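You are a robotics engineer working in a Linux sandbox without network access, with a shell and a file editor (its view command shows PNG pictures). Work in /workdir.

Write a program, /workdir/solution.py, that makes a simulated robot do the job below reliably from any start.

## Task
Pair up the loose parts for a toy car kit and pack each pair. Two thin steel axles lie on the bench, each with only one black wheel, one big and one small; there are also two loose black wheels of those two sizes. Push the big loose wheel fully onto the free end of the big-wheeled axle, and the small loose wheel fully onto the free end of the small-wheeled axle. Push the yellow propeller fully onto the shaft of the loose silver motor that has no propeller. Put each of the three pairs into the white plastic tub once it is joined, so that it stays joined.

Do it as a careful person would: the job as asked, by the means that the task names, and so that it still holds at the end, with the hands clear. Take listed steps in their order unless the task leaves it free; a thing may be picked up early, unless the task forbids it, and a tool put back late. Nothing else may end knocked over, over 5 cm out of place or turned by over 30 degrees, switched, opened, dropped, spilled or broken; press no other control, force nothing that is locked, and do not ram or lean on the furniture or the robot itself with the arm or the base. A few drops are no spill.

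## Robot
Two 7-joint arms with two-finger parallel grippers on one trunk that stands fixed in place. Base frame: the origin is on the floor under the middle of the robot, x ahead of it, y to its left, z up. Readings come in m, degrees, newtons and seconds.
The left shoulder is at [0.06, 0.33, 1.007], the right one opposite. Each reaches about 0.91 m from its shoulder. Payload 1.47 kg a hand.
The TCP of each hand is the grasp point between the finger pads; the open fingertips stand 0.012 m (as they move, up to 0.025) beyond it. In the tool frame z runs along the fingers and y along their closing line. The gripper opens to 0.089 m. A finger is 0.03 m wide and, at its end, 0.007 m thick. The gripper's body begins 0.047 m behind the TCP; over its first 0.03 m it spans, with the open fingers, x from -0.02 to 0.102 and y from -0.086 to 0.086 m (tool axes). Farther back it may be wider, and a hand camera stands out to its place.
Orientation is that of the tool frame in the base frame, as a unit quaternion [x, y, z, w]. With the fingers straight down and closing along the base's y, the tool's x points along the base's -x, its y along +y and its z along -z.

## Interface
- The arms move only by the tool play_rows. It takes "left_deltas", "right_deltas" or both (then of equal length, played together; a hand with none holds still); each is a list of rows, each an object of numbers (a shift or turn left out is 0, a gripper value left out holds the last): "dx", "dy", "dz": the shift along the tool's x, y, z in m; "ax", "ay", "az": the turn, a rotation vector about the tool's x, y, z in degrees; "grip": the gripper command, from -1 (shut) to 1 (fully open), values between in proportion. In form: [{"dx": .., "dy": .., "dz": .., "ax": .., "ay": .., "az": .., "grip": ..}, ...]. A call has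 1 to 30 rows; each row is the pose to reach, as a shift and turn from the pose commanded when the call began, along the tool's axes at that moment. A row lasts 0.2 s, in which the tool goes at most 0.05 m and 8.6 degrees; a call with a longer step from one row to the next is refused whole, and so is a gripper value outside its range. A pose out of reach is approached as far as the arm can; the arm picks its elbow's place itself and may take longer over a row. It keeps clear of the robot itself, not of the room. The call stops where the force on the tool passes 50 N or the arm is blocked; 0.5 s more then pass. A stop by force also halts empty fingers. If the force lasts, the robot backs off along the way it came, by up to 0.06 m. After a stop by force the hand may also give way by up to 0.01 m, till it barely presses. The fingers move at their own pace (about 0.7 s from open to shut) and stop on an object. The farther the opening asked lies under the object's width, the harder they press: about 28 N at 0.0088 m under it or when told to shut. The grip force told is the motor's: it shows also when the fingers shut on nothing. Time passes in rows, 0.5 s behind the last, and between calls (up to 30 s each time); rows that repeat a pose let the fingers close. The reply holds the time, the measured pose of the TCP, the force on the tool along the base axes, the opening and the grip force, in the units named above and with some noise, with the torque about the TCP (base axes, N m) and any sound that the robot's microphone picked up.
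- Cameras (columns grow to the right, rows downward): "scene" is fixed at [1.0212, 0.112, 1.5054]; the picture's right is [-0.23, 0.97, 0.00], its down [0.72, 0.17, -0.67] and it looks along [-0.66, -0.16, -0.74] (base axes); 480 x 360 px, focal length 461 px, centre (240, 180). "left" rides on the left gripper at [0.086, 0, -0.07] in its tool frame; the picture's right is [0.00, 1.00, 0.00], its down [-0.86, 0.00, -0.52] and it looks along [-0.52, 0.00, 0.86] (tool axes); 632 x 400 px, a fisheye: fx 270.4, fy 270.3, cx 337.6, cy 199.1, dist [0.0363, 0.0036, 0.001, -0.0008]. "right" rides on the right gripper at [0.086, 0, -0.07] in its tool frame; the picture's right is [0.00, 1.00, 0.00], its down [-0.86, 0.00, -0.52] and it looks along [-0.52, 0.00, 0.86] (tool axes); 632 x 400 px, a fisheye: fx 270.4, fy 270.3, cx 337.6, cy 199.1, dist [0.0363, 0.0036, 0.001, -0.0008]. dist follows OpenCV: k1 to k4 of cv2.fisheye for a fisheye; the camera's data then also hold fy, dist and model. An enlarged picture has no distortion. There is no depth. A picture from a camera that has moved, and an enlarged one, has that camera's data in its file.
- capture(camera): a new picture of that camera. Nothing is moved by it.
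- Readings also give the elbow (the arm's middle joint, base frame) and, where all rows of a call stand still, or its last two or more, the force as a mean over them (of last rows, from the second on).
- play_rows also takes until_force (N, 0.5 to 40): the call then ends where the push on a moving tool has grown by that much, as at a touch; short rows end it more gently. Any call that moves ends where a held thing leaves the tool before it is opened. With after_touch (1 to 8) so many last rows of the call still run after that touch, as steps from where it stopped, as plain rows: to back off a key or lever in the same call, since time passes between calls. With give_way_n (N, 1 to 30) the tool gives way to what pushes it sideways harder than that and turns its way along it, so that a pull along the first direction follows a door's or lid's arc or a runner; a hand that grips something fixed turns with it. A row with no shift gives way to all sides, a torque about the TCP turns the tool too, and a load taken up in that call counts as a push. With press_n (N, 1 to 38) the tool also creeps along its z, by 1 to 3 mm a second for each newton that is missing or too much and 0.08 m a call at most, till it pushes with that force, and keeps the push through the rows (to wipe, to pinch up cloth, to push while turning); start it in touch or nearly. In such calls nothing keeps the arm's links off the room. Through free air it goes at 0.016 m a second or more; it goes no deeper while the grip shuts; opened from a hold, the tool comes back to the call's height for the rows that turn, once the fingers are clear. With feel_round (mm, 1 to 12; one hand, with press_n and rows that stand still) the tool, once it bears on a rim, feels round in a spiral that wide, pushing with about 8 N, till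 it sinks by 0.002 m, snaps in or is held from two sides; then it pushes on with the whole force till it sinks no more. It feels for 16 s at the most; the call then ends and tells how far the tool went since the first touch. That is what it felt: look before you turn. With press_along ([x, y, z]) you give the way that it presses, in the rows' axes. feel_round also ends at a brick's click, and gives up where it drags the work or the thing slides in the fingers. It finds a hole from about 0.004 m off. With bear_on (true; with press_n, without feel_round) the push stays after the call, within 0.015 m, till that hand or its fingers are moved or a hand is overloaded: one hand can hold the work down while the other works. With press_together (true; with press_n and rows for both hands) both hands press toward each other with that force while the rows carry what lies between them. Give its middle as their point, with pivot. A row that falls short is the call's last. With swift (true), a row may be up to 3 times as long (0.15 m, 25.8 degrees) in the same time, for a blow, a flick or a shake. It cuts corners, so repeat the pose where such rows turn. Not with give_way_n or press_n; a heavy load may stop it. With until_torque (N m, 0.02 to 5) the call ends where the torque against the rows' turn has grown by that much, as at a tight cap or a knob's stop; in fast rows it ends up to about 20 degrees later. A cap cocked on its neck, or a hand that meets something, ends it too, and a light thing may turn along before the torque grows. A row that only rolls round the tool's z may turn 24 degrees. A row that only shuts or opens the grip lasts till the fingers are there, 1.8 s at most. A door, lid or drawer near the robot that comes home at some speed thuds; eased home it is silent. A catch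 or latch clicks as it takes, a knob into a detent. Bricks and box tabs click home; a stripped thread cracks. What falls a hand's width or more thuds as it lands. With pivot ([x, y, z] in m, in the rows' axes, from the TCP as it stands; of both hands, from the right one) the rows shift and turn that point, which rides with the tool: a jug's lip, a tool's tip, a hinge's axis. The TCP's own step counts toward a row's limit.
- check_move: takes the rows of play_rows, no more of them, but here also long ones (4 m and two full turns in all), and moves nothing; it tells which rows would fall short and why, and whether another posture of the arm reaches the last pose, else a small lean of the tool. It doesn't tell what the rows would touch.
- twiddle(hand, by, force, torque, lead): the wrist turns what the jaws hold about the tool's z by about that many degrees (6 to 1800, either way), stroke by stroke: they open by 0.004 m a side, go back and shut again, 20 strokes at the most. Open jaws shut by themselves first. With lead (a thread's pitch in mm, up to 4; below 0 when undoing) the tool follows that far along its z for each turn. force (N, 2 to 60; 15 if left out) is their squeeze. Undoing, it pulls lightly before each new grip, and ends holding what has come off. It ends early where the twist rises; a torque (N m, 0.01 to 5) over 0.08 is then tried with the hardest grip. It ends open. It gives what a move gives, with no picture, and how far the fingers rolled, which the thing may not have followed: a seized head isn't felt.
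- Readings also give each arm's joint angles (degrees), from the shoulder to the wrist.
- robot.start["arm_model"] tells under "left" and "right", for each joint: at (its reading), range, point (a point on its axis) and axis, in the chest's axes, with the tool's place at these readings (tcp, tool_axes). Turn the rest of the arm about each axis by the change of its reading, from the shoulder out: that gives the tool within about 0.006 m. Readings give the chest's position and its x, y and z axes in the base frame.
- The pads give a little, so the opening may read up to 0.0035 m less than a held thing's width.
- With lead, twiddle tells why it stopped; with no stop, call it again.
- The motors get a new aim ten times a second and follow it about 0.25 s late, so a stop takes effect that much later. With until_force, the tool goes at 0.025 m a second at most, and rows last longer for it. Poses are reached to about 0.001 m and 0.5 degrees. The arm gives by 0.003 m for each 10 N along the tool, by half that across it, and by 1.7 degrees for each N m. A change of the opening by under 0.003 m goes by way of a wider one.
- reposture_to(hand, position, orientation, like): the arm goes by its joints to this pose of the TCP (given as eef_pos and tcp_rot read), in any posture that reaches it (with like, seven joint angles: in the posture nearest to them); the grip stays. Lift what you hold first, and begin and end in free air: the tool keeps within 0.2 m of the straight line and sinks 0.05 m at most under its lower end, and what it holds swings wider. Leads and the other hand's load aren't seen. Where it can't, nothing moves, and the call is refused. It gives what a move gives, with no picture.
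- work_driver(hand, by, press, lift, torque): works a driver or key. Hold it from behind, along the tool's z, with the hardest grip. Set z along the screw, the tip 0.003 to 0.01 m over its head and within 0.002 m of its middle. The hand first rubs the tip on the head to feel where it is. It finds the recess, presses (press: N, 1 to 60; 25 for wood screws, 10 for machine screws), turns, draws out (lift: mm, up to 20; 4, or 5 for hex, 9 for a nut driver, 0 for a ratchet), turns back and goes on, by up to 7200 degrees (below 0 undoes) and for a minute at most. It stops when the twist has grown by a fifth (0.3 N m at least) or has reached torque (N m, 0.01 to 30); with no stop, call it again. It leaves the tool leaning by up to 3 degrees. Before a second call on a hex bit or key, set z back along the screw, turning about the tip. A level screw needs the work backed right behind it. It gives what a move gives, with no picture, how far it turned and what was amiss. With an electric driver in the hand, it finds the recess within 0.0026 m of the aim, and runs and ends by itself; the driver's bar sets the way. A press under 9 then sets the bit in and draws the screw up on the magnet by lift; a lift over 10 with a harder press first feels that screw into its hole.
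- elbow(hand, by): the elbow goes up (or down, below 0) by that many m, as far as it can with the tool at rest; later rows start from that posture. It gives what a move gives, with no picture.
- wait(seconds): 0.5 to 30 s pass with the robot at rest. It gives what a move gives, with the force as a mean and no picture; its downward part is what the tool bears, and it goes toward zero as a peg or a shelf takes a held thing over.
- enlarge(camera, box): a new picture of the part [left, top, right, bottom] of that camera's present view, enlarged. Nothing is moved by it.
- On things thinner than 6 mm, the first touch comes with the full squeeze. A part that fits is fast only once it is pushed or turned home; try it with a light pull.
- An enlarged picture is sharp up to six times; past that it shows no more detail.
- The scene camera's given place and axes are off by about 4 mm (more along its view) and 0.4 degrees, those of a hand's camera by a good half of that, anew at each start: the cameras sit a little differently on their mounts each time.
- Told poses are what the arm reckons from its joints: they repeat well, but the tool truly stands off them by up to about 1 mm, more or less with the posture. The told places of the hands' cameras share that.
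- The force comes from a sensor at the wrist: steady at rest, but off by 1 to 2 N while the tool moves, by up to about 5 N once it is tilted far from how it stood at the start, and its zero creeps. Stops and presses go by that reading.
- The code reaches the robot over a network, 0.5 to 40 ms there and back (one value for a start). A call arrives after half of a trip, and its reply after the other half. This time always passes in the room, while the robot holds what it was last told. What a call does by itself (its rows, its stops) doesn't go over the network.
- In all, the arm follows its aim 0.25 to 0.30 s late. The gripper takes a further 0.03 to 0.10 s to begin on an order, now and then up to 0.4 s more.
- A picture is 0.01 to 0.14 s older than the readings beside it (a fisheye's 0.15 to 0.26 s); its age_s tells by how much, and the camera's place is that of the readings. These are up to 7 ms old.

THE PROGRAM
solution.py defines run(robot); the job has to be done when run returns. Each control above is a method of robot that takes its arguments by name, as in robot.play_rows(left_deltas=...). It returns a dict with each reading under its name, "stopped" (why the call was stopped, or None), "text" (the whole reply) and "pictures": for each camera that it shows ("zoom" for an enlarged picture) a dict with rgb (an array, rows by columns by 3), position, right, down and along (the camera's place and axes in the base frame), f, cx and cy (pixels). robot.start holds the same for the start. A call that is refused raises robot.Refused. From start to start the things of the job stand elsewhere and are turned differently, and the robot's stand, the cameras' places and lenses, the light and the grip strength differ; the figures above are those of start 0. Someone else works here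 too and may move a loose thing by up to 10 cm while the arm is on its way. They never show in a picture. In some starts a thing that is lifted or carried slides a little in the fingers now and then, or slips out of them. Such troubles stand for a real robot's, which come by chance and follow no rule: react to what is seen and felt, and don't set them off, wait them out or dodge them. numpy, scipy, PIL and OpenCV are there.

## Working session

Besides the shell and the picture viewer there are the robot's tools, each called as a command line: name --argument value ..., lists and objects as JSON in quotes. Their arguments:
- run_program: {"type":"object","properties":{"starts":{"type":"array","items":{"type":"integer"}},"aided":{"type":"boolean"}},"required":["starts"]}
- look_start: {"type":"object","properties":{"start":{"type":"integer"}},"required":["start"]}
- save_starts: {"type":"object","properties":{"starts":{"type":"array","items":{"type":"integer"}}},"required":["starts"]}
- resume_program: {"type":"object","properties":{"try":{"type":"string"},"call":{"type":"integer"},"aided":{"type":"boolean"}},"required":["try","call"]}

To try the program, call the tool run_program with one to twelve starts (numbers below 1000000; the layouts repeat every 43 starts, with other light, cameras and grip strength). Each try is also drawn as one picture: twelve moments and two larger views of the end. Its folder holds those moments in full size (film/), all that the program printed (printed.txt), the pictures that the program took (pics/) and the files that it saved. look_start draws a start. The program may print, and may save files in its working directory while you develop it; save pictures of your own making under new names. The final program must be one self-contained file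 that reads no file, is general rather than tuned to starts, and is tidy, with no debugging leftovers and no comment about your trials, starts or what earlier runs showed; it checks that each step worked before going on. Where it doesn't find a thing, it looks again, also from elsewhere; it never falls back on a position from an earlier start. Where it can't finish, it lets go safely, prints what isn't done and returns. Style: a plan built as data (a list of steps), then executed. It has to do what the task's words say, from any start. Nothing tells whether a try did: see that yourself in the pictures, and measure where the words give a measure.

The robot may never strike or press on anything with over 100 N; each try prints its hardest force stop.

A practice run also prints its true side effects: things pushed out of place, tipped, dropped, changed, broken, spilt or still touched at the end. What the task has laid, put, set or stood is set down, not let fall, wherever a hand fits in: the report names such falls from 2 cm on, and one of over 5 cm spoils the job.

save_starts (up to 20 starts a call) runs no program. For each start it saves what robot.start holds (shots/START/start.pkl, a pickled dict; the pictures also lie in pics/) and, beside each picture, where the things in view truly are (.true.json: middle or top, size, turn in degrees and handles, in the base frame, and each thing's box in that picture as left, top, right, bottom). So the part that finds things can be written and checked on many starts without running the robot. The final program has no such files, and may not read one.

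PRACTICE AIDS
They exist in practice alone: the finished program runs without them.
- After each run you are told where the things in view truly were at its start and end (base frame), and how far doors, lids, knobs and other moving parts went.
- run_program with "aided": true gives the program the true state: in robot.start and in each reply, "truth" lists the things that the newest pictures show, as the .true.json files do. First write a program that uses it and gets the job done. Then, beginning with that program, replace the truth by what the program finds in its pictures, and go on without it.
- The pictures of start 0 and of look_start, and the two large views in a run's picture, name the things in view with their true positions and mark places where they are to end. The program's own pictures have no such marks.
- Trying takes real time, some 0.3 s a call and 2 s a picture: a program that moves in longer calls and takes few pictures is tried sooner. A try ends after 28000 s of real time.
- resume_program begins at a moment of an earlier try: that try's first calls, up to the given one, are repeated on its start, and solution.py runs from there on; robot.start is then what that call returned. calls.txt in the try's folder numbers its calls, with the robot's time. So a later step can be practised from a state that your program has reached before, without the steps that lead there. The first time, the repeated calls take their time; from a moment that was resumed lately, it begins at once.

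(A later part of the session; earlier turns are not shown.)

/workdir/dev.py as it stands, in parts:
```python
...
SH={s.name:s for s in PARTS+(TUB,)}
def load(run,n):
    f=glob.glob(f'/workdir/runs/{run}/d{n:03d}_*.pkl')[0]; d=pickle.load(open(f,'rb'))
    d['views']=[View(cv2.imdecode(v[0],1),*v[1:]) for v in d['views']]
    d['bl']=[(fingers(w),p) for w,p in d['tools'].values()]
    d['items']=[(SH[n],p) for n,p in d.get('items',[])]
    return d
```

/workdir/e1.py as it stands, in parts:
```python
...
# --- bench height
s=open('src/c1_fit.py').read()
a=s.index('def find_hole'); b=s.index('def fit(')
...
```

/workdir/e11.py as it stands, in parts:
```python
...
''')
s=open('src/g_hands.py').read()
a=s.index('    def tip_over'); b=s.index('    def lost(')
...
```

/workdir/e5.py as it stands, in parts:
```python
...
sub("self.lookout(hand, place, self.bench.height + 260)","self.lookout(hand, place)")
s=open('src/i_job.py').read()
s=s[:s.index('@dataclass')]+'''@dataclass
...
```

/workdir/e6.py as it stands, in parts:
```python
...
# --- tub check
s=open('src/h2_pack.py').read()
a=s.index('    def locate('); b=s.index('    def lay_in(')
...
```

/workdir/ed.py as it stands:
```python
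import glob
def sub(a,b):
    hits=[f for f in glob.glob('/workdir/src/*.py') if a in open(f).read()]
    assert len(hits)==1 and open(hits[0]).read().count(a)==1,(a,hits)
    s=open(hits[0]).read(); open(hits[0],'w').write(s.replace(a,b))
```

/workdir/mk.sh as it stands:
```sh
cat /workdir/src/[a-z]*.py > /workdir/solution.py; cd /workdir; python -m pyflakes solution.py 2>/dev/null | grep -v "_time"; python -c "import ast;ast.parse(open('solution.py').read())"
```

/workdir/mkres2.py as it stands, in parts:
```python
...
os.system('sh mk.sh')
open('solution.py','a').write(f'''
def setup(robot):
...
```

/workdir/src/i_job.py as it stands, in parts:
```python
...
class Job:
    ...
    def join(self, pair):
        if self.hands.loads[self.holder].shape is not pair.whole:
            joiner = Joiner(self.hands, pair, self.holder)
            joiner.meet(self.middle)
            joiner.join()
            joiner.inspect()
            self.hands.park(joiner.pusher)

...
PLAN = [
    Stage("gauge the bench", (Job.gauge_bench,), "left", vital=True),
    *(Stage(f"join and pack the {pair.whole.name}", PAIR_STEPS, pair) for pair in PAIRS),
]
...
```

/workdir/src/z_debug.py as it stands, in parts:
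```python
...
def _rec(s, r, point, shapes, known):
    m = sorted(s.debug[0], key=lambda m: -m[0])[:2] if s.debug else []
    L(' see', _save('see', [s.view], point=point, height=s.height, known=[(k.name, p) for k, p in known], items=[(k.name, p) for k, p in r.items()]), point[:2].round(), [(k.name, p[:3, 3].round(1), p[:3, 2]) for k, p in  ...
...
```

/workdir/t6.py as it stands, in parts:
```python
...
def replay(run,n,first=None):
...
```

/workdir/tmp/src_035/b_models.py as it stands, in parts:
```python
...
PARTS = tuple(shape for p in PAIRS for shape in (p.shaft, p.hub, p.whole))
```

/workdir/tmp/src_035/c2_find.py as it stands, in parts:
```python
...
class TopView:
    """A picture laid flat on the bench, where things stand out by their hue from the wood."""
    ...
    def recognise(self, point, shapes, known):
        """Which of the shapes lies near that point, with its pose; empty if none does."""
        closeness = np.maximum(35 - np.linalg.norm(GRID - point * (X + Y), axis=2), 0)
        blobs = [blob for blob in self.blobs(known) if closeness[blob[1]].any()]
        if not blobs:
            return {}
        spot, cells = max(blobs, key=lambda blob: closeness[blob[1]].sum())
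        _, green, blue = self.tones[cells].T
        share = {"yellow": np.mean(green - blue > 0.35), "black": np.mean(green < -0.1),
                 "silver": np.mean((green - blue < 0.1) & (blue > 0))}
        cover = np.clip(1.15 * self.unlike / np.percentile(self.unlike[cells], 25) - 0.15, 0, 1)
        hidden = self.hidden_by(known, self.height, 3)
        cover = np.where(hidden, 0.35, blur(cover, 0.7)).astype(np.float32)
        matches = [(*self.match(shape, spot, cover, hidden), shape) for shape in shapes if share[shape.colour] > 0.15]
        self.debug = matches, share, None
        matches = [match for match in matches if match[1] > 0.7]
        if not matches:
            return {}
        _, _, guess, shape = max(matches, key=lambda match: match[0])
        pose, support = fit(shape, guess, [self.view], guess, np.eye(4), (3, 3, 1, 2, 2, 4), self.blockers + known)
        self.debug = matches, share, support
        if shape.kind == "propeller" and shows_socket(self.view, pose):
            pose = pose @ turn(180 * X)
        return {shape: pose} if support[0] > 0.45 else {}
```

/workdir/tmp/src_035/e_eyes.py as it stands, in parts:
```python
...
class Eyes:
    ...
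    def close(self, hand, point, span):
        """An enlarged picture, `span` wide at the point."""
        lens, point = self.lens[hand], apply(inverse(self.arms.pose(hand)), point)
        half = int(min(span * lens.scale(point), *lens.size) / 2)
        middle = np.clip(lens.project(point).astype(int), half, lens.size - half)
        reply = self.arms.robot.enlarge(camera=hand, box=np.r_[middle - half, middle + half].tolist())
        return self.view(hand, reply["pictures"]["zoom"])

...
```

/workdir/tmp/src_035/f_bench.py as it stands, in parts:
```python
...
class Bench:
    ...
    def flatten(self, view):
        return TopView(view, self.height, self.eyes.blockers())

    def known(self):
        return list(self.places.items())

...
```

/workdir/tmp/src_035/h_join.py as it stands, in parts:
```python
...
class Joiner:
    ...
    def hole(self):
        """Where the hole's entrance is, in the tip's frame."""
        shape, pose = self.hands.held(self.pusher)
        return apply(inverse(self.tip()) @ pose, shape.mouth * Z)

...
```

```bash
cd /workdir && cat > tmp/r2.py <<'EOF'
import pickle,collections,numpy as np
R=pickle.load(open('tmp/replay.pkl','rb'))
V=collections.defaultdict(list)
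for r in R:
    if r[2] is 'ERR' or isinstance(r[2],str): print(r); continue
    run,n,p,m,s,items=r
    if s is None: continue
    V[m[0][0]].append((round(m[0][2]*s[0],2),m[0][2],round(s[0],2),run,n,p.tolist()))
for k,v in V.items():
    print(k,len(v))
    v=sorted(v)
    hi=[x for x in v if x[2]>0.38]
    print('  low support:',len(v)-len(hi))
    for x in hi[:14]: print('   ',*x)
    print('  by clean'); 
    for x in sorted(hi,key=lambda x:x[1])[:8]: print('   ',*x)
EOF
python - < tmp/r2.py 2>&1 | grep -v Warn
```

```text
('024_start18', 1, 'ERR', "KeyError('known')")
('024_start18', 2, 'ERR', "KeyError('known')")
('024_start18', 3, 'ERR', "KeyError('known')")
('024_start18', 4, 'ERR', "KeyError('known')")
('024_start18', 5, 'ERR', "KeyError('known')")
('024_start18', 6, 'ERR', "KeyError('known')")
('024_start18', 8, 'ERR', "KeyError('known')")
('024_start18', 10, 'ERR', "KeyError('known')")
('024_start18', 16, 'ERR', "KeyError('known')")
('024_start18', 18, 'ERR', "KeyError('known')")
('024_start18', 26, 'ERR', "KeyError('known')")
('024_start18', 28, 'ERR', "KeyError('known')")
('024_start18', 30, 'ERR', "KeyError('known')")
('024_start20', 1, 'ERR', "KeyError('known')")
('024_start20', 2, 'ERR', "KeyError('known')")
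('024_start20', 3, 'ERR', "KeyError('known')")
('024_start20', 4, 'ERR', "KeyError('known')")
('024_start20', 5, 'ERR', "KeyError('known')")
('024_start20', 6, 'ERR', "KeyError('known')")
('024_start20', 7, 'ERR', "KeyError('known')")
('024_start20', 9, 'ERR', "KeyError('known')")
('024_start20', 11, 'ERR', "KeyError('known')")
('024_start20', 18, 'ERR', "KeyError('known')")
('024_start20', 20, 'ERR', "KeyError('known')")
('024_start20', 28, 'ERR', "KeyError('known')")
('024_start20', 30, 'ERR', "KeyError('known')")
('024_start20', 32, 'ERR', "KeyError('known')")
('024_start20', 41, 'ERR', "KeyError('known')")
('024_start20', 43, 'ERR', "KeyError('known')")
('024_start20', 44, 'ERR', "KeyError('known')")
('024_start20', 45, 'ERR', "KeyError('known')")
('024_start20', 46, 'ERR', "KeyError('known')")
('024_start20', 47, 'ERR', "KeyError('known')")
('024_start20', 48, 'ERR', "KeyError('known')")
('024_start20', 49, 'ERR', "KeyError('known')")
('024_start20', 50, 'ERR', "KeyError('known')")
('024_start20', 51, 'ERR', "KeyError('known')")
('024_start21', 1, 'ERR', "KeyError('known')")
('024_start21', 2, 'ERR', "KeyError('known')")
('024_start21', 3, 'ERR', "KeyError('known')")
('024_start21', 4, 'ERR', "KeyError('known')")
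('024_start21', 5, 'ERR', "KeyError('known')")
('024_start21', 6, 'ERR', "KeyError('known')")
('024_start21', 8, 'ERR', "KeyError('known')")
('024_start21', 10, 'ERR', "KeyError('known')")
('024_start21', 17, 'ERR', "KeyError('known')")
('024_start21', 19, 'ERR', "KeyError('known')")
('024_start21', 27, 'ERR', "KeyError('known')")
('024_start21', 29, 'ERR', "KeyError('known')")
('024_start21', 31, 'ERR', "KeyError('known')")
('024_start21', 38, 'ERR', "KeyError('known')")
('024_start21', 39, 'ERR', "KeyError('known')")
('024_start21', 41, 'ERR', "KeyError('known')")
('024_start21', 43, 'ERR', "KeyError('known')")
('024_start21', 45, 'ERR', "KeyError('known')")
('024_start21', 46, 'ERR', "KeyError('known')")
('024_start21', 48, 'ERR', "KeyError('known')")
('024_start21', 50, 'ERR', "KeyError('known')")
('024_start21', 56, 'ERR', "KeyError('known')")
('024_start21', 57, 'ERR', "KeyError('known')")
('024_start21', 59, 'ERR', "KeyError('known')")
('024_start21', 61, 'ERR', "KeyError('known')")
('024_start21', 63, 'ERR', "KeyError('known')")
('024_start21', 64, 'ERR', "KeyError('known')")
('024_start21', 66, 'ERR', "KeyError('known')")
('024_start21', 68, 'ERR', "KeyError('known')")
('024_start22', 1, 'ERR', "KeyError('known')")
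('024_start22', 2, 'ERR', "KeyError('known')")
('024_start22', 3, 'ERR', "KeyError('known')")
('024_start22', 4, 'ERR', "KeyError('known')")
('024_start22', 5, 'ERR', "KeyError('known')")
('024_start22', 6, 'ERR', "KeyError('known')")
('024_start22', 8, 'ERR', "KeyError('known')")
('024_start22', 10, 'ERR', "KeyError('known')")
('024_start22', 17, 'ERR', "KeyError('known')")
('024_start22', 19, 'ERR', "KeyError('known')")
('024_start22', 27, 'ERR', "KeyError('known')")
('024_start22', 29, 'ERR', "KeyError('known')")
('024_start22', 30, 'ERR', "KeyError('known')")
('024_start22', 32, 'ERR', "KeyError('known')")
('024_start22', 34, 'ERR', "KeyError('known')")
('024_start22', 36, 'ERR', "KeyError('known')")
('024_start22', 38, 'ERR', "KeyError('known')")
('024_start22', 39, 'ERR', "KeyError('known')")
('024_start22', 41, 'ERR', "KeyError('known')")
('024_start22', 43, 'ERR', "KeyError('known')")
('024_start23', 1, 'ERR', "KeyError('known')")
('024_start23', 2, 'ERR', "KeyError('known')")
('024_start23', 3, 'ERR', "KeyError('known')")
('024_start23', 4, 'ERR', "KeyError('known')")
('024_start23', 5, 'ERR', "KeyError('known')")
('024_start23', 6, 'ERR', "KeyError('known')")
('024_start23', 7, 'ERR', "KeyError('known')")
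('024_start23', 9, 'ERR', "KeyError('known')")
('024_start23', 11, 'ERR', "KeyError('known')")
('024_start23', 17, 'ERR', "KeyError('known')")
('024_start23', 19, 'ERR', "KeyError('known')")
('024_start23', 27, 'ERR', "KeyError('known')")
('024_start23', 29, 'ERR', "KeyError('known')")
('024_start23', 31, 'ERR', "KeyError('known')")
('024_start23', 33, 'ERR', "KeyError('known')")
('024_start23', 34, 'ERR', "KeyError('known')")
('024_start23', 35, 'ERR', "KeyError('known')")
('024_start23', 37, 'ERR', "KeyError('known')")
('024_start23', 39, 'ERR', "KeyError('known')")
('024_start24', 1, 'ERR', "KeyError('known')")
('024_start24', 2, 'ERR', "KeyError('known')")
('024_start24', 3, 'ERR', "KeyError('known')")
('024_start24', 4, 'ERR', "KeyError('known')")
('024_start24', 5, 'ERR', "KeyError('known')")
('024_start24', 6, 'ERR', "KeyError('known')")
('024_start24', 8, 'ERR', "KeyError('known')")
('024_start24', 10, 'ERR', "KeyError('known')")
('024_start24', 17, 'ERR', "KeyError('known')")
('024_start24', 19, 'ERR', "KeyError('known')")
('024_start24', 27, 'ERR', "KeyError('known')")
('024_start24', 29, 'ERR', "KeyError('known')")
('024_start24', 31, 'ERR', "KeyError('known')")
('024_start25', 1, 'ERR', "KeyError('known')")
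('024_start25', 2, 'ERR', "KeyError('known')")
('024_start25', 3, 'ERR', "KeyError('known')")
('024_start25', 4, 'ERR', "KeyError('known')")
('024_start25', 5, 'ERR', "KeyError('known')")
('024_start25', 6, 'ERR', "KeyError('known')")
('024_start25', 8, 'ERR', "KeyError('known')")
('024_start25', 10, 'ERR', "KeyError('known')")
('024_start25', 17, 'ERR', "KeyError('known')")
('024_start25', 19, 'ERR', "KeyError('known')")
('024_start25', 27, 'ERR', "KeyError('known')")
('024_start25', 29, 'ERR', "KeyError('known')")
('024_start25', 31, 'ERR', "KeyError('known')")
('024_start26', 1, 'ERR', "KeyError('known')")
('024_start26', 2, 'ERR', "KeyError('known')")
('024_start26', 3, 'ERR', "KeyError('known')")
('024_start26', 4, 'ERR', "KeyError('known')")
('024_start26', 5, 'ERR', "KeyError('known')")
('024_start26', 6, 'ERR', "KeyError('known')")
('024_start26', 8, 'ERR', "KeyError('known')")
('024_start26', 9, 'ERR', "KeyError('known')")
('024_start26', 11, 'ERR', "KeyError('known')")
('024_start26', 18, 'ERR', "KeyError('known')")
('024_start26', 20, 'ERR', "KeyError('known')")
('024_start26', 27, 'ERR', "KeyError('known')")
('024_start26', 29, 'ERR', "KeyError('known')")
('024_start26', 31, 'ERR', "KeyError('known')")
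('024_start26', 32, 'ERR', "KeyError('known')")
('024_start26', 34, 'ERR', "KeyError('known')")
('024_start26', 36, 'ERR', "KeyError('known')")
('024_start27', 1, 'ERR', "KeyError('known')")
('024_start27', 2, 'ERR', "KeyError('known')")
('024_start27', 3, 'ERR', "KeyError('known')")
('024_start27', 4, 'ERR', "KeyError('known')")
('024_start27', 5, 'ERR', "KeyError('known')")
('024_start27', 6, 'ERR', "KeyError('known')")
('024_start27', 7, 'ERR', "KeyError('known')")
('024_start27', 9, 'ERR', "KeyError('known')")
('024_start27', 11, 'ERR', "KeyError('known')")
('024_start27', 18, 'ERR', "KeyError('known')")
('024_start27', 20, 'ERR', "KeyError('known')")
('024_start27', 28, 'ERR', "KeyError('known')")
('024_start27', 30, 'ERR', "KeyError('known')")
('024_start27', 32, 'ERR', "KeyError('known')")
('024_start27', 33, 'ERR', "KeyError('known')")
('024_start27', 34, 'ERR', "KeyError('known')")
('024_start27', 36, 'ERR', "KeyError('known')")
('024_start27', 38, 'ERR', "KeyError('known')")
('024_start28', 1, 'ERR', "KeyError('known')")
('024_start28', 2, 'ERR', "KeyError('known')")
('024_start28', 3, 'ERR', "KeyError('known')")
('024_start28', 4, 'ERR', "KeyError('known')")
('024_start28', 5, 'ERR', "KeyError('known')")
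('024_start28', 6, 'ERR', "KeyError('known')")
('024_start28', 7, 'ERR', "KeyError('known')")
('024_start28', 9, 'ERR', "KeyError('known')")
('024_start28', 11, 'ERR', "KeyError('known')")
('024_start28', 17, 'ERR', "KeyError('known')")
('024_start28', 19, 'ERR', "KeyError('known')")
('024_start28', 27, 'ERR', "KeyError('known')")
('024_start28', 29, 'ERR', "KeyError('known')")
('024_start28', 31, 'ERR', "KeyError('known')")
('024_start28', 32, 'ERR', "KeyError('known')")
('024_start28', 33, 'ERR', "KeyError('known')")
('024_start28', 35, 'ERR', "KeyError('known')")
('024_start28', 37, 'ERR', "KeyError('known')")
('024_start28', 39, 'ERR', "KeyError('known')")
('024_start28', 40, 'ERR', "KeyError('known')")
('024_start28', 41, 'ERR', "KeyError('known')")
('024_start28', 43, 'ERR', "KeyError('known')")
('024_start28', 45, 'ERR', "KeyError('known')")
('024_start28', 46, 'ERR', "KeyError('known')")
('024_start28', 47, 'ERR', "KeyError('known')")
('024_start28', 49, 'ERR', "KeyError('known')")
('024_start28', 51, 'ERR', "KeyError('known')")
('025_start18', 1, 'ERR', "KeyError('known')")
('025_start18', 2, 'ERR', "KeyError('known')")
('025_start18', 3, 'ERR', "KeyError('known')")
('025_start18', 4, 'ERR', "KeyError('known')")
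('025_start18', 5, 'ERR', "KeyError('known')")
('025_start18', 6, 'ERR', "KeyError('known')")
('025_start18', 8, 'ERR', "KeyError('known')")
('025_start18', 10, 'ERR', "KeyError('known')")
('025_start18', 11, 'ERR', "KeyError('known')")
('025_start18', 12, 'ERR', "KeyError('known')")
('025_start18', 13, 'ERR', "KeyError('known')")
('025_start18', 14, 'ERR', "KeyError('known')")
('025_start18', 15, 'ERR', "KeyError('known')")
('025_start18', 17, 'ERR', "KeyError('known')")
('025_start18', 19, 'ERR', "KeyError('known')")
('025_start18', 20, 'ERR', "KeyError('known')")
('025_start18', 21, 'ERR', "KeyError('known')")
('025_start18', 22, 'ERR', "KeyError('known')")
('025_start18', 23, 'ERR', "KeyError('known')")
('025_start18', 24, 'ERR', "KeyError('known')")
('025_start18', 26, 'ERR', "KeyError('known')")
('025_start18', 28, 'ERR', "KeyError('known')")
('025_start18', 29, 'ERR', "KeyError('known')")
('025_start18', 30, 'ERR', "KeyError('known')")
('025_start18', 31, 'ERR', "KeyError('known')")
('025_start18', 32, 'ERR', "KeyError('known')")
('025_start18', 33, 'ERR', "KeyError('known')")
('025_start18', 35, 'ERR', "KeyError('known')")
('025_start18', 37, 'ERR', "KeyError('known')")
('025_start18', 38, 'ERR', "KeyError('known')")
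('025_start18', 39, 'ERR', "KeyError('known')")
('025_start18', 40, 'ERR', "KeyError('known')")
('025_start18', 41, 'ERR', "KeyError('known')")
('025_start18', 42, 'ERR', "KeyError('known')")
('025_start18', 44, 'ERR', "KeyError('known')")
('025_start18', 46, 'ERR', "KeyError('known')")
('025_start18', 47, 'ERR', "KeyError('known')")
('025_start18', 48, 'ERR', "KeyError('known')")
('025_start18', 49, 'ERR', "KeyError('known')")
('025_start18', 50, 'ERR', "KeyError('known')")
('025_start18', 51, 'ERR', "KeyError('known')")
('025_start18', 53, 'ERR', "KeyError('known')")
('025_start18', 55, 'ERR', "KeyError('known')")
('025_start18', 56, 'ERR', "KeyError('known')")
('025_start18', 57, 'ERR', "KeyError('known')")
('025_start18', 58, 'ERR', "KeyError('known')")
('025_start18', 59, 'ERR', "KeyError('known')")
('025_start18', 60, 'ERR', "KeyError('known')")
('025_start18', 62, 'ERR', "KeyError('known')")
('025_start21', 1, 'ERR', "KeyError('known')")
('025_start21', 2, 'ERR', "KeyError('known')")
('025_start21', 3, 'ERR', "KeyError('known')")
('025_start21', 4, 'ERR', "KeyError('known')")
('025_start21', 5, 'ERR', "KeyError('known')")
('025_start21', 6, 'ERR', "KeyError('known')")
('025_start21', 8, 'ERR', "KeyError('known')")
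('025_start21', 10, 'ERR', "KeyError('known')")
('025_start21', 11, 'ERR', "KeyError('known')")
('025_start21', 12, 'ERR', "KeyError('known')")
('025_start21', 13, 'ERR', "KeyError('known')")
('025_start21', 14, 'ERR', "KeyError('known')")
('025_start21', 15, 'ERR', "KeyError('known')")
('025_start21', 17, 'ERR', "KeyError('known')")
('025_start21', 19, 'ERR', "KeyError('known')")
('025_start21', 20, 'ERR', "KeyError('known')")
('025_start21', 21, 'ERR', "KeyError('known')")
('025_start21', 22, 'ERR', "KeyError('known')")
('025_start21', 23, 'ERR', "KeyError('known')")
('025_start21', 24, 'ERR', "KeyError('known')")
('025_start21', 26, 'ERR', "KeyError('known')")
('025_start21', 28, 'ERR', "KeyError('known')")
('025_start21', 29, 'ERR', "KeyError('known')")
('025_start21', 30, 'ERR', "KeyError('known')")
('025_start21', 31, 'ERR', "KeyError('known')")
('025_start21', 32, 'ERR', "KeyError('known')")
('025_start21', 33, 'ERR', "KeyError('known')")
('025_start21', 35, 'ERR', "KeyError('known')")
('025_start21', 37, 'ERR', "KeyError('known')")
('025_start21', 38, 'ERR', "KeyError('known')")
('025_start21', 39, 'ERR', "KeyError('known')")
('025_start21', 40, 'ERR', "KeyError('known')")
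('025_start21', 41, 'ERR', "KeyError('known')")
('025_start21', 42, 'ERR', "KeyError('known')")
('025_start21', 44, 'ERR', "KeyError('known')")
('025_start21', 46, 'ERR', "KeyError('known')")
('025_start21', 47, 'ERR', "KeyError('known')")
('025_start21', 48, 'ERR', "KeyError('known')")
('025_start21', 49, 'ERR', "KeyError('known')")
('025_start21', 50, 'ERR', "KeyError('known')")
('025_start21', 51, 'ERR', "KeyError('known')")
('025_start21', 53, 'ERR', "KeyError('known')")
('025_start21', 55, 'ERR', "KeyError('known')")
('025_start21', 56, 'ERR', "KeyError('known')")
('025_start21', 57, 'ERR', "KeyError('known')")
('025_start21', 58, 'ERR', "KeyError('known')")
('025_start21', 59, 'ERR', "KeyError('known')")
('025_start21', 60, 'ERR', "KeyError('known')")
('025_start21', 62, 'ERR', "KeyError('known')")
('025_start28', 1, 'ERR', "KeyError('known')")
('025_start28', 2, 'ERR', "KeyError('known')")
('025_start28', 3, 'ERR', "KeyError('known')")
('025_start28', 4, 'ERR', "KeyError('known')")
('025_start28', 5, 'ERR', "KeyError('known')")
('025_start28', 6, 'ERR', "KeyError('known')")
('025_start28', 7, 'ERR', "KeyError('known')")
('025_start28', 9, 'ERR', "KeyError('known')")
('025_start28', 11, 'ERR', "KeyError('known')")
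('025_start28', 12, 'ERR', "KeyError('known')")
('025_start28', 13, 'ERR', "KeyError('known')")
('025_start28', 14, 'ERR', "KeyError('known')")
('025_start28', 15, 'ERR', "KeyError('known')")
('025_start28', 16, 'ERR', "KeyError('known')")
('025_start28', 17, 'ERR', "KeyError('known')")
('025_start28', 19, 'ERR', "KeyError('known')")
('025_start28', 21, 'ERR', "KeyError('known')")
('025_start28', 22, 'ERR', "KeyError('known')")
('025_start28', 23, 'ERR', "KeyError('known')")
('025_start28', 24, 'ERR', "KeyError('known')")
('025_start28', 25, 'ERR', "KeyError('known')")
('025_start28', 26, 'ERR', "KeyError('known')")
('025_start28', 27, 'ERR', "KeyError('known')")
('025_start28', 29, 'ERR', "KeyError('known')")
('025_start28', 31, 'ERR', "KeyError('known')")
('025_start28', 32, 'ERR', "KeyError('known')")
('025_start28', 33, 'ERR', "KeyError('known')")
('025_start28', 34, 'ERR', "KeyError('known')")
('025_start28', 35, 'ERR', "KeyError('known')")
('025_start28', 36, 'ERR', "KeyError('known')")
('025_start28', 37, 'ERR', "KeyError('known')")
('025_start28', 39, 'ERR', "KeyError('known')")
('025_start28', 41, 'ERR', "KeyError('known')")
('025_start28', 42, 'ERR', "KeyError('known')")
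('025_start28', 43, 'ERR', "KeyError('known')")
('025_start28', 44, 'ERR', "KeyError('known')")
('025_start28', 45, 'ERR', "KeyError('known')")
('025_start28', 46, 'ERR', "KeyError('known')")
('025_start28', 47, 'ERR', "KeyError('known')")
('025_start28', 49, 'ERR', "KeyError('known')")
('025_start28', 51, 'ERR', "KeyError('known')")
('025_start28', 52, 'ERR', "KeyError('known')")
('025_start28', 53, 'ERR', "KeyError('known')")
('025_start28', 54, 'ERR', "KeyError('known')")
('025_start28', 55, 'ERR', "KeyError('known')")
('025_start28', 56, 'ERR', "KeyError('known')")
('025_start28', 57, 'ERR', "KeyError('known')")
('025_start28', 59, 'ERR', "KeyError('known')")
('025_start28', 61, 'ERR', "KeyError('known')")
('025_start28', 62, 'ERR', "KeyError('known')")
('025_start28', 63, 'ERR', "KeyError('known')")
('025_start28', 64, 'ERR', "KeyError('known')")
('025_start28', 65, 'ERR', "KeyError('known')")
('025_start28', 66, 'ERR', "KeyError('known')")
('025_start28', 67, 'ERR', "KeyError('known')")
('025_start28', 69, 'ERR', "KeyError('known')")
('028_start21', 1, 'ERR', "KeyError('known')")
('028_start21', 2, 'ERR', "KeyError('known')")
('028_start21', 3, 'ERR', "KeyError('known')")
('028_start21', 4, 'ERR', "KeyError('known')")
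('028_start21', 5, 'ERR', "KeyError('known')")
('028_start21', 6, 'ERR', "KeyError('known')")
('028_start21', 8, 'ERR', "KeyError('known')")
('028_start21', 10, 'ERR', "KeyError('known')")
('028_start21', 18, 'ERR', "KeyError('known')")
('028_start21', 20, 'ERR', "KeyError('known')")
('028_start21', 29, 'ERR', "KeyError('known')")
('028_start21', 31, 'ERR', "KeyError('known')")
('028_start21', 33, 'ERR', "KeyError('known')")
('028_start21', 35, 'ERR', "KeyError('known')")
('028_start21', 36, 'ERR', "KeyError('known')")
('028_start21', 38, 'ERR', "KeyError('known')")
('028_start21', 40, 'ERR', "KeyError('known')")
('028_start21', 44, 'ERR', "KeyError('known')")
('028_start21', 46, 'ERR', "KeyError('known')")
('028_start21', 48, 'ERR', "KeyError('known')")
('028_start21', 50, 'ERR', "KeyError('known')")
('028_start21', 53, 'ERR', "KeyError('known')")
('028_start21', 54, 'ERR', "KeyError('known')")
('028_start25', 1, 'ERR', "KeyError('known')")
('028_start25', 2, 'ERR', "KeyError('known')")
('028_start25', 3, 'ERR', "KeyError('known')")
('028_start25', 4, 'ERR', "KeyError('known')")
('028_start25', 5, 'ERR', "KeyError('known')")
('028_start25', 6, 'ERR', "KeyError('known')")
('028_start25', 8, 'ERR', "KeyError('known')")
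('028_start25', 10, 'ERR', "KeyError('known')")
('028_start25', 17, 'ERR', "KeyError('known')")
('028_start25', 19, 'ERR', "KeyError('known')")
('028_start25', 28, 'ERR', "KeyError('known')")
('028_start25', 30, 'ERR', "KeyError('known')")
('028_start25', 32, 'ERR', "KeyError('known')")
('028_start25', 34, 'ERR', "KeyError('known')")
('028_start25', 35, 'ERR', "KeyError('known')")
('028_start25', 37, 'ERR', "KeyError('known')")
('028_start25', 39, 'ERR', "KeyError('known')")
('028_start25', 44, 'ERR', "KeyError('known')")
('028_start25', 46, 'ERR', "KeyError('known')")
('028_start29', 1, 'ERR', "KeyError('known')")
('028_start29', 2, 'ERR', "KeyError('known')")
('028_start29', 3, 'ERR', "KeyError('known')")
('028_start29', 4, 'ERR', "KeyError('known')")
('028_start29', 5, 'ERR', "KeyError('known')")
('028_start29', 6, 'ERR', "KeyError('known')")
('028_start29', 8, 'ERR', "KeyError('known')")
('028_start29', 10, 'ERR', "KeyError('known')")
('028_start29', 18, 'ERR', "KeyError('known')")
('028_start29', 20, 'ERR', "KeyError('known')")
('028_start29', 29, 'ERR', "KeyError('known')")
('028_start29', 31, 'ERR', "KeyError('known')")
('028_start29', 33, 'ERR', "KeyError('known')")
('028_start30', 1, 'ERR', "KeyError('known')")
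('028_start30', 2, 'ERR', "KeyError('known')")
('028_start30', 3, 'ERR', "KeyError('known')")
('028_start30', 4, 'ERR', "KeyError('known')")
('028_start30', 5, 'ERR', "KeyError('known')")
('028_start30', 6, 'ERR', "KeyError('known')")
('028_start30', 7, 'ERR', "KeyError('known')")
('028_start30', 9, 'ERR', "KeyError('known')")
('028_start30', 11, 'ERR', "KeyError('known')")
('028_start30', 19, 'ERR', "KeyError('known')")
('028_start30', 21, 'ERR', "KeyError('known')")
('028_start30', 30, 'ERR', "KeyError('known')")
('028_start30', 32, 'ERR', "KeyError('known')")
('028_start30', 34, 'ERR', "KeyError('known')")
('028_start30', 36, 'ERR', "KeyError('known')")
('028_start30', 37, 'ERR', "KeyError('known')")
('028_start30', 38, 'ERR', "KeyError('known')")
('028_start30', 40, 'ERR', "KeyError('known')")
('028_start30', 42, 'ERR', "KeyError('known')")
('028_start31', 1, 'ERR', "KeyError('known')")
('028_start31', 2, 'ERR', "KeyError('known')")
('028_start31', 3, 'ERR', "KeyError('known')")
('028_start31', 4, 'ERR', "KeyError('known')")
('028_start31', 5, 'ERR', "KeyError('known')")
('028_start31', 6, 'ERR', "KeyError('known')")
('028_start31', 10, 'ERR', "KeyError('known')")
('028_start31', 12, 'ERR', "KeyError('known')")
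('028_start31', 20, 'ERR', "KeyError('known')")
('028_start31', 22, 'ERR', "KeyError('known')")
('028_start31', 30, 'ERR', "KeyError('known')")
('028_start31', 32, 'ERR', "KeyError('known')")
('028_start31', 34, 'ERR', "KeyError('known')")
('028_start33', 1, 'ERR', "KeyError('known')")
('028_start33', 2, 'ERR', "KeyError('known')")
('028_start33', 3, 'ERR', "KeyError('known')")
('028_start33', 4, 'ERR', "KeyError('known')")
('028_start33', 5, 'ERR', "KeyError('known')")
('028_start33', 6, 'ERR', "KeyError('known')")
('028_start33', 8, 'ERR', "KeyError('known')")
('028_start33', 10, 'ERR', "KeyError('known')")
('028_start33', 17, 'ERR', "KeyError('known')")
('028_start33', 19, 'ERR', "KeyError('known')")
('028_start33', 28, 'ERR', "KeyError('known')")
('028_start33', 30, 'ERR', "KeyError('known')")
('028_start33', 32, 'ERR', "KeyError('known')")
motor with propeller 21
  low support: 0
    0.67 0.86 0.78 029_start33 19 [622.0, -209.0]
    0.67 0.9 0.74 032_start35 34 [650.0, -48.0]
    0.68 0.92 0.74 030_start33 4 [582.0, -2.0]
    0.69 0.94 0.73 030_start33 3 [622.0, -210.0]
    0.73 0.94 0.77 029_start33 15 [622.0, -209.0]
    0.73 0.94 0.78 029_start33 11 [622.0, -209.0]
    0.73 0.94 0.78 029_start33 22 [622.0, -209.0]
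    0.73 0.95 0.77 029_start33 30 [622.0, -209.0]
    0.74 0.94 0.79 029_start33 7 [621.0, -209.0]
    0.74 0.95 0.78 029_start33 3 [622.0, -209.0]
    0.75 0.95 0.79 029_start33 26 [622.0, -209.0]
    0.76 0.94 0.8 032_start35 31 [660.0, -44.0]
    0.79 0.96 0.83 030_start33 2 [613.0, -211.0]
    0.8 0.96 0.84 029_start33 21 [612.0, -209.0]
  by clean
    0.67 0.86 0.78 029_start33 19 [622.0, -209.0]
    0.67 0.9 0.74 032_start35 34 [650.0, -48.0]
    0.68 0.92 0.74 030_start33 4 [582.0, -2.0]
    0.69 0.94 0.73 030_start33 3 [622.0, -210.0]
    0.73 0.94 0.77 029_start33 15 [622.0, -209.0]
    0.73 0.94 0.78 029_start33 11 [622.0, -209.0]
    0.73 0.94 0.78 029_start33 22 [622.0, -209.0]
    0.74 0.94 0.79 029_start33 7 [621.0, -209.0]
big loose wheel 43
  low support: 1
    0.77 1.0 0.77 032_start37 1 [542.0, 28.0]
    0.81 0.99 0.81 036_start91 8 [590.0, -21.0]
    0.81 0.99 0.82 032_start39 9 [590.0, -18.0]
    0.82 0.99 0.83 032_start39 2 [593.0, -22.0]
    0.82 0.99 0.83 032_start41 9 [591.0, 31.0]
    0.82 1.0 0.82 032_start41 2 [593.0, 28.0]
    0.82 1.0 0.82 036_start88 1 [541.0, 28.0]
    0.82 1.0 0.82 036_start91 1 [593.0, -24.0]
    0.83 1.0 0.83 036_start97 1 [593.0, -23.0]
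    0.84 0.99 0.84 032_start38 9 [540.0, -20.0]
    0.84 0.99 0.85 032_start37 9 [540.0, 30.0]
    0.84 1.0 0.84 032_start42 1 [540.0, -21.0]
    0.84 1.0 0.84 036_start89 2 [594.0, 27.0]
    0.85 0.98 0.87 036_start88 9 [539.0, 31.0]
  by clean
    0.85 0.98 0.87 036_start88 9 [539.0, 31.0]
    0.86 0.98 0.87 036_start89 9 [592.0, 30.0]
    0.81 0.99 0.81 036_start91 8 [590.0, -21.0]
    0.81 0.99 0.82 032_start39 9 [590.0, -18.0]
    0.82 0.99 0.83 032_start39 2 [593.0, -22.0]
    0.82 0.99 0.83 032_start41 9 [591.0, 31.0]
    0.84 0.99 0.84 032_start38 9 [540.0, -20.0]
    0.84 0.99 0.85 032_start37 9 [540.0, 30.0]
small loose wheel 63
  low support: 19
    0.32 0.81 0.4 036_start92 7 [755.0, 83.0]
    0.42 0.7 0.61 034_start41 27 [879.0, 520.0]
    0.72 0.99 0.73 036_start94 2 [542.0, 150.0]
    0.75 0.99 0.75 036_start87 2 [541.0, 201.0]
    0.76 0.99 0.77 036_start96 2 [492.0, 150.0]
    0.77 0.99 0.78 032_start39 3 [593.0, 202.0]
    0.78 0.99 0.79 036_start86 2 [541.0, 202.0]
    0.78 0.99 0.79 036_start93 2 [541.0, 149.0]
    0.78 1.0 0.78 036_start92 2 [492.0, 201.0]
    0.79 0.99 0.79 036_start88 2 [541.0, 253.0]
    0.79 0.99 0.8 032_start37 2 [541.0, 252.0]
    0.79 0.99 0.8 036_start91 2 [592.0, 200.0]
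    0.79 0.99 0.8 036_start97 2 [593.0, 201.0]
    0.8 0.99 0.8 036_start90 2 [543.0, 201.0]
  by clean
    0.42 0.7 0.61 034_start41 27 [879.0, 520.0]
    0.32 0.81 0.4 036_start92 7 [755.0, 83.0]
    0.72 0.99 0.73 036_start94 2 [542.0, 150.0]
    0.75 0.99 0.75 036_start87 2 [541.0, 201.0]
    0.76 0.99 0.77 036_start96 2 [492.0, 150.0]
    0.77 0.99 0.78 032_start39 3 [593.0, 202.0]
    0.78 0.99 0.79 036_start86 2 [541.0, 202.0]
    0.78 0.99 0.79 036_start93 2 [541.0, 149.0]
big-wheeled axle 42
  low support: 0
    0.62 0.93 0.67 036_start95 9 [568.0, 52.0]
    0.63 0.97 0.65 032_start36 10 [569.0, 99.0]
    0.67 0.97 0.7 032_start36 3 [577.0, 96.0]
    0.68 0.94 0.72 032_start35 10 [518.0, 100.0]
    0.68 0.96 0.71 032_start42 10 [568.0, 101.0]
    0.69 0.93 0.74 032_start38 10 [568.0, 100.0]
    0.69 0.94 0.74 032_start41 10 [619.0, 150.0]
    0.69 0.95 0.73 036_start92 3 [525.0, 98.0]
    0.7 0.94 0.75 032_start35 3 [523.0, 97.0]
    0.7 0.94 0.75 036_start90 10 [569.0, 100.0]
    0.7 0.97 0.73 036_start91 3 [630.0, 96.0]
    0.71 0.95 0.74 036_start86 10 [567.0, 101.0]
    0.71 0.96 0.74 036_start91 9 [619.0, 99.0]
    0.71 0.97 0.73 036_start93 3 [576.0, 43.0]
  by clean
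    0.62 0.93 0.67 036_start95 9 [568.0, 52.0]
    0.69 0.93 0.74 032_start38 10 [568.0, 100.0]
    0.72 0.93 0.77 032_start40 10 [570.0, 150.0]
    0.73 0.93 0.79 036_start89 10 [620.0, 150.0]
    0.74 0.93 0.79 036_start87 10 [568.0, 100.0]
    0.68 0.94 0.72 032_start35 10 [518.0, 100.0]
    0.69 0.94 0.74 032_start41 10 [619.0, 150.0]
    0.7 0.94 0.75 032_start35 3 [523.0, 97.0]
small-wheeled axle 46
  low support: 1
    0.4 0.79 0.51 036_start96 7 [747.0, 325.0]
    0.41 0.8 0.52 036_start96 34 [747.0, 325.0]
    0.6 0.92 0.65 036_start89 17 [670.0, -51.0]
    0.61 0.96 0.63 036_start95 4 [627.0, -160.0]
    0.61 0.98 0.62 032_start34 4 [627.0, -58.0]
    0.61 0.98 0.62 036_start88 4 [626.0, -58.0]
    0.61 0.98 0.62 036_start90 4 [628.0, -112.0]
    0.62 0.97 0.64 032_start36 4 [628.0, -112.0]
    0.62 0.97 0.64 036_start92 4 [577.0, -110.0]
    0.62 0.98 0.63 032_start40 4 [629.0, -59.0]
    0.64 0.91 0.7 032_start34 18 [618.0, -49.0]
    0.66 0.93 0.71 032_start40 18 [621.0, -50.0]
    0.66 0.93 0.71 036_start93 4 [626.0, -165.0]
    0.66 0.98 0.68 032_start38 4 [627.0, -110.0]
  by clean
    0.4 0.79 0.51 036_start96 7 [747.0, 325.0]
    0.41 0.8 0.52 036_start96 34 [747.0, 325.0]
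    0.77 0.9 0.86 036_start86 18 [617.0, -99.0]
    0.64 0.91 0.7 032_start34 18 [618.0, -49.0]
    0.86 0.91 0.95 036_start93 17 [617.0, -152.0]
    0.6 0.92 0.65 036_start89 17 [670.0, -51.0]
    0.71 0.92 0.77 036_start94 4 [627.0, -163.0]
    0.72 0.92 0.78 036_start96 22 [568.0, -152.0]
motor 94
  low support: 0
    0.49 0.89 0.55 036_start87 26 [641.0, 220.0]
    0.52 0.88 0.59 036_start87 28 [598.0, 34.0]
    0.52 0.92 0.57 032_start35 25 [592.0, 220.0]
    0.54 0.89 0.61 032_start41 25 [692.0, 270.0]
    0.55 0.91 0.6 032_start34 26 [641.0, 271.0]
    0.55 0.92 0.6 032_start37 28 [580.0, -2.0]
    0.56 0.86 0.65 036_start96 31 [592.0, 171.0]
    0.57 0.87 0.66 036_start87 39 [634.0, 4.0]
    0.57 0.92 0.62 032_start36 28 [580.0, -2.0]
    0.58 0.85 0.68 036_start93 27 [616.0, 16.0]
    0.58 0.89 0.66 036_start86 28 [598.0, 34.0]
    0.58 0.91 0.64 036_start89 27 [616.0, -2.0]
    0.58 0.92 0.63 036_start91 27 [616.0, -2.0]
    0.58 0.92 0.63 036_start94 25 [641.0, 170.0]
  by clean
    0.61 0.8 0.76 036_start89 6 [708.0, 278.0]
    0.63 0.81 0.77 032_start34 5 [654.0, 279.0]
    0.61 0.83 0.74 036_start88 5 [652.0, 278.0]
    0.66 0.83 0.79 036_start90 5 [656.0, 225.0]
    0.63 0.84 0.75 032_start40 5 [655.0, 278.0]
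    0.64 0.84 0.76 036_start96 40 [565.0, -1.0]
    0.58 0.85 0.68 036_start93 27 [616.0, 16.0]
    0.63 0.85 0.74 036_start93 5 [653.0, 170.0]
propeller 97
  low support: 0
    0.66 0.98 0.67 036_start89 7 [735.0, 47.0]
    0.67 0.99 0.67 036_start89 26 [731.0, 51.0]
    0.69 0.99 0.69 036_start91 6 [733.0, -5.0]
    0.7 0.99 0.71 032_start39 7 [732.0, -3.0]
    0.7 0.99 0.71 036_start91 26 [729.0, 0.0]
    0.71 0.98 0.72 032_start39 27 [574.0, -2.0]
    0.71 0.98 0.73 032_start41 8 [737.0, 53.0]
    0.72 0.97 0.74 036_start95 27 [578.0, 325.0]
    0.72 0.98 0.74 032_start41 75 [593.0, 241.0]
    0.73 0.99 0.74 036_start88 6 [681.0, 47.0]
    0.74 0.99 0.75 032_start38 6 [682.0, -3.0]
    0.75 0.96 0.78 035_start41 11 [630.0, 208.0]
    0.75 0.99 0.76 032_start42 6 [680.0, -2.0]
    0.76 0.97 0.79 032_start41 63 [597.0, 324.0]
  by clean
    0.75 0.96 0.78 035_start41 11 [630.0, 208.0]
    0.72 0.97 0.74 036_start95 27 [578.0, 325.0]
    0.76 0.97 0.79 032_start41 63 [597.0, 324.0]
    0.77 0.97 0.79 032_start41 31 [645.0, 124.0]
    0.78 0.97 0.8 032_start41 37 [574.0, 323.0]
    0.78 0.97 0.81 032_start41 57 [576.0, 321.0]
    0.8 0.97 0.83 032_start41 48 [577.0, 324.0]
    0.81 0.97 0.83 032_start41 66 [593.0, 321.0]
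big wheel pair 1
  low support: 0
    0.35 0.7 0.5 034_start41 26 [867.0, 398.0]
  by clean
    0.35 0.7 0.5 034_start41 26 [867.0, 398.0]
```

```bash
cd /workdir && cat > tmp/e.py <<'EOF'
from ed import sub
sub('''        """Which of the shapes lies near that point, with its pose; empty if none does."""''',
    '''        """Which of the shapes lies near that point, its pose and how like it looks; None if none does."""''')
sub('''        if not blobs:
            return {}''','''        if not blobs:
            return None''')
sub('''        if not matches:
            return {}
        _, _, guess, shape =''','''        if not matches:
            return None
        _, clean, guess, shape =''')
sub('''        return {shape: pose} if support[0] > 0.45 else {}
''','''        likeness = clean * support[0]
        return (shape, pose, likeness) if likeness > LEAST_LIKENESS[shape.colour] else None
''')
sub('''indexing="ij"), -1)[:, :, 0]
''','''indexing="ij"), -1)[:, :, 0]
LEAST_LIKENESS = {"black": 0.5, "yellow": 0.45, "silver": 0.38}   # silver mirrors the wood and has fainter edges
''')
sub('''        """Look closely at what lies there."""
        top = self.flatten(self.eyes.close(hand, point, 180))
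        self.places.update(top.recognise(point, PARTS, self.known()))
''','''        """Look closely at what lies there. Of two things that pass for one part, the more like it counts."""
        top = self.flatten(self.eyes.close(hand, point, 180))
        sighting = top.recognise(point, PARTS, self.known())
        if sighting:
            shape, pose, likeness = sighting
            if shape not in self.places or likeness > self.likeness.get(shape, 1):
                self.places[shape], self.likeness[shape] = pose, likeness
''')
sub('''        self.places = {}
        self.tub_heading''','''        self.places = {}
        self.likeness = {}
        self.tub_heading''')
sub('''def _rec(s, r, point, shapes, known):
''','''def _rec(s, r, point, shapes, known):
    r = {r[0]: r[1]} if isinstance(r, tuple) else {}
''')
EOF
python - < tmp/e.py && sh mk.sh && cat > tmp/t.py <<'EOF'
exec(open('dev.py').read())
for run,n in (('036_start96',7),('036_start96',4),('034_start41',27),('034_start41',26),('036_start87',26)):
    d=load(run,n); r=TopView(d['views'][0],d['height'],d['bl']).recognise(d['point'],PARTS,[(SH[a],p) for a,p in d['known']])
    print(run,n,r and (r[0].name,r[2]))
EOF
python - < tmp/t.py
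```

```text
036_start96 7 None
036_start96 4 ('small-wheeled axle', np.float64(0.713363461589555))
034_start41 27 None
034_start41 26 None
036_start87 26 ('motor', np.float64(0.4931871927758916))
```

```bash
cd /workdir && python - <<'EOF'
p='src/a_geometry.py'
s=open(p).read()
doc='''"""Join the loose parts of a toy car kit in pairs and pack the pairs into the tub.

The hand cameras find the parts and the tub by their outlines. For each pair, one hand takes the
part with the shaft and the other the part with the hole. Both cameras line them up; the part is
pushed on till it snaps home and is tried with a light pull. The pair is then lowered into the tub
till it rests. After a trouble the hands put down what they hold, and that pair is looked for anew.
PLAN, at the end, lists the steps.
"""
'''
if not s.startswith('"""'): open(p,'w').write(doc+s)
EOF
cat > final.sh <<'EOF'
cd /workdir
python - <<'P'
import glob,re
s=''.join(open(f).read() for f in ['src/a_geometry.py','src/b_models.py','src/c1_fit.py','src/c2_find.py','src/d_motion.py','src/e_eyes.py','src/f_bench.py','src/g_hands.py','src/h_join.py','src/h2_pack.py','src/i_job.py'])
s=''.join(l for l in s.splitlines(True) if not l.strip().startswith('self.debug'))
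s=re.sub(r'\n{4,}','\n\n\n',s).rstrip()+'\n'
assert 'debug' not in s
open('solution.py','w').write(s)
P
python -m pyflakes solution.py; python -m pycodestyle --max-line-length=120 solution.py 2>&1 | head -20; wc -l solution.py; awk 'length>120' solution.py
EOF
sh final.sh; rm -rf tmp/src_037; cp -r src tmp/src_037; python - <<'EOF'
import re,ast,collections
s=open('/workdir/solution.py').read()
t=ast.parse(s)
names=[n.name for n in ast.walk(t) if isinstance(n,(ast.FunctionDef,ast.ClassDef))]+[x.id for n in t.body if isinstance(n,ast.Assign) for tg in n.targets for x in ast.walk(tg) if isinstance(x,ast.Name)]
print([n for n in names if len(re.findall(r'\b'+n+r'\b',s))<2])
EOF
```

```text
python3.13: No module named pycodestyle
1651 solution.py
[]
python3.13: No module named pyflakes
```

```bash
cd /workdir && cat > lint.py <<'EOF'
import ast,re,builtins
s=open('/workdir/solution.py').read()
t=ast.parse(s)
top={n.name for n in t.body if isinstance(n,(ast.FunctionDef,ast.ClassDef))}|{x.id for n in t.body if isinstance(n,ast.Assign) for x in ast.walk(n) if isinstance(x,ast.Name) and isinstance(x.ctx,ast.Store)}|{a.asname or a.name for n in t.body if isinstance(n,(ast.Import,ast.ImportFrom)) for a in n.names}
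fs=[n for n in t.body if isinstance(n,ast.FunctionDef)]+[m for n in t.body if isinstance(n,ast.ClassDef) for m in n.body if isinstance(m,ast.FunctionDef)]
for f in fs:
    st={x.id for x in ast.walk(f) if isinstance(x,ast.Name) and isinstance(x.ctx,ast.Store)}|{x.arg for x in ast.walk(f) if isinstance(x,ast.arg)}|{x.name for x in ast.walk(f) if isinstance(x,(ast.FunctionDef,ast.ExceptHandler)) and x is not f and x.name}
    ld={x.id for x in ast.walk(f) if isinstance(x,ast.Name) and isinstance(x.ctx,ast.Load)}
    if st-ld-{'_','self'}: print('unused',f.name,st-ld-{'_','self'})
    if ld-st-top-set(dir(builtins)): print('undefined',f.name,ld-st-top-set(dir(builtins)))
print('unused top',[n for n in top if len(re.findall(r'\b'+n+r'\b',s))<2])
attrs={x.attr for x in ast.walk(t) if isinstance(x,ast.Attribute) and isinstance(x.ctx,ast.Store)}-{x.attr for x in ast.walk(t) if isinstance(x,ast.Attribute) and isinstance(x.ctx,ast.Load)}
print('unused attrs',attrs)
EOF
python lint.py; sed -i 's/^python -m pyflakes.*head -20;/python lint.py;/' final.sh; sh final.sh
```

```text
unused landing {'pose'}
unused set_down {'pose'}
unused inspect {'seen'}
unused top []
unused attrs {'rgb'}
unused landing {'pose'}
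unused set_down {'pose'}
unused inspect {'seen'}
unused top []
unused attrs {'rgb'}
1651 solution.py
```

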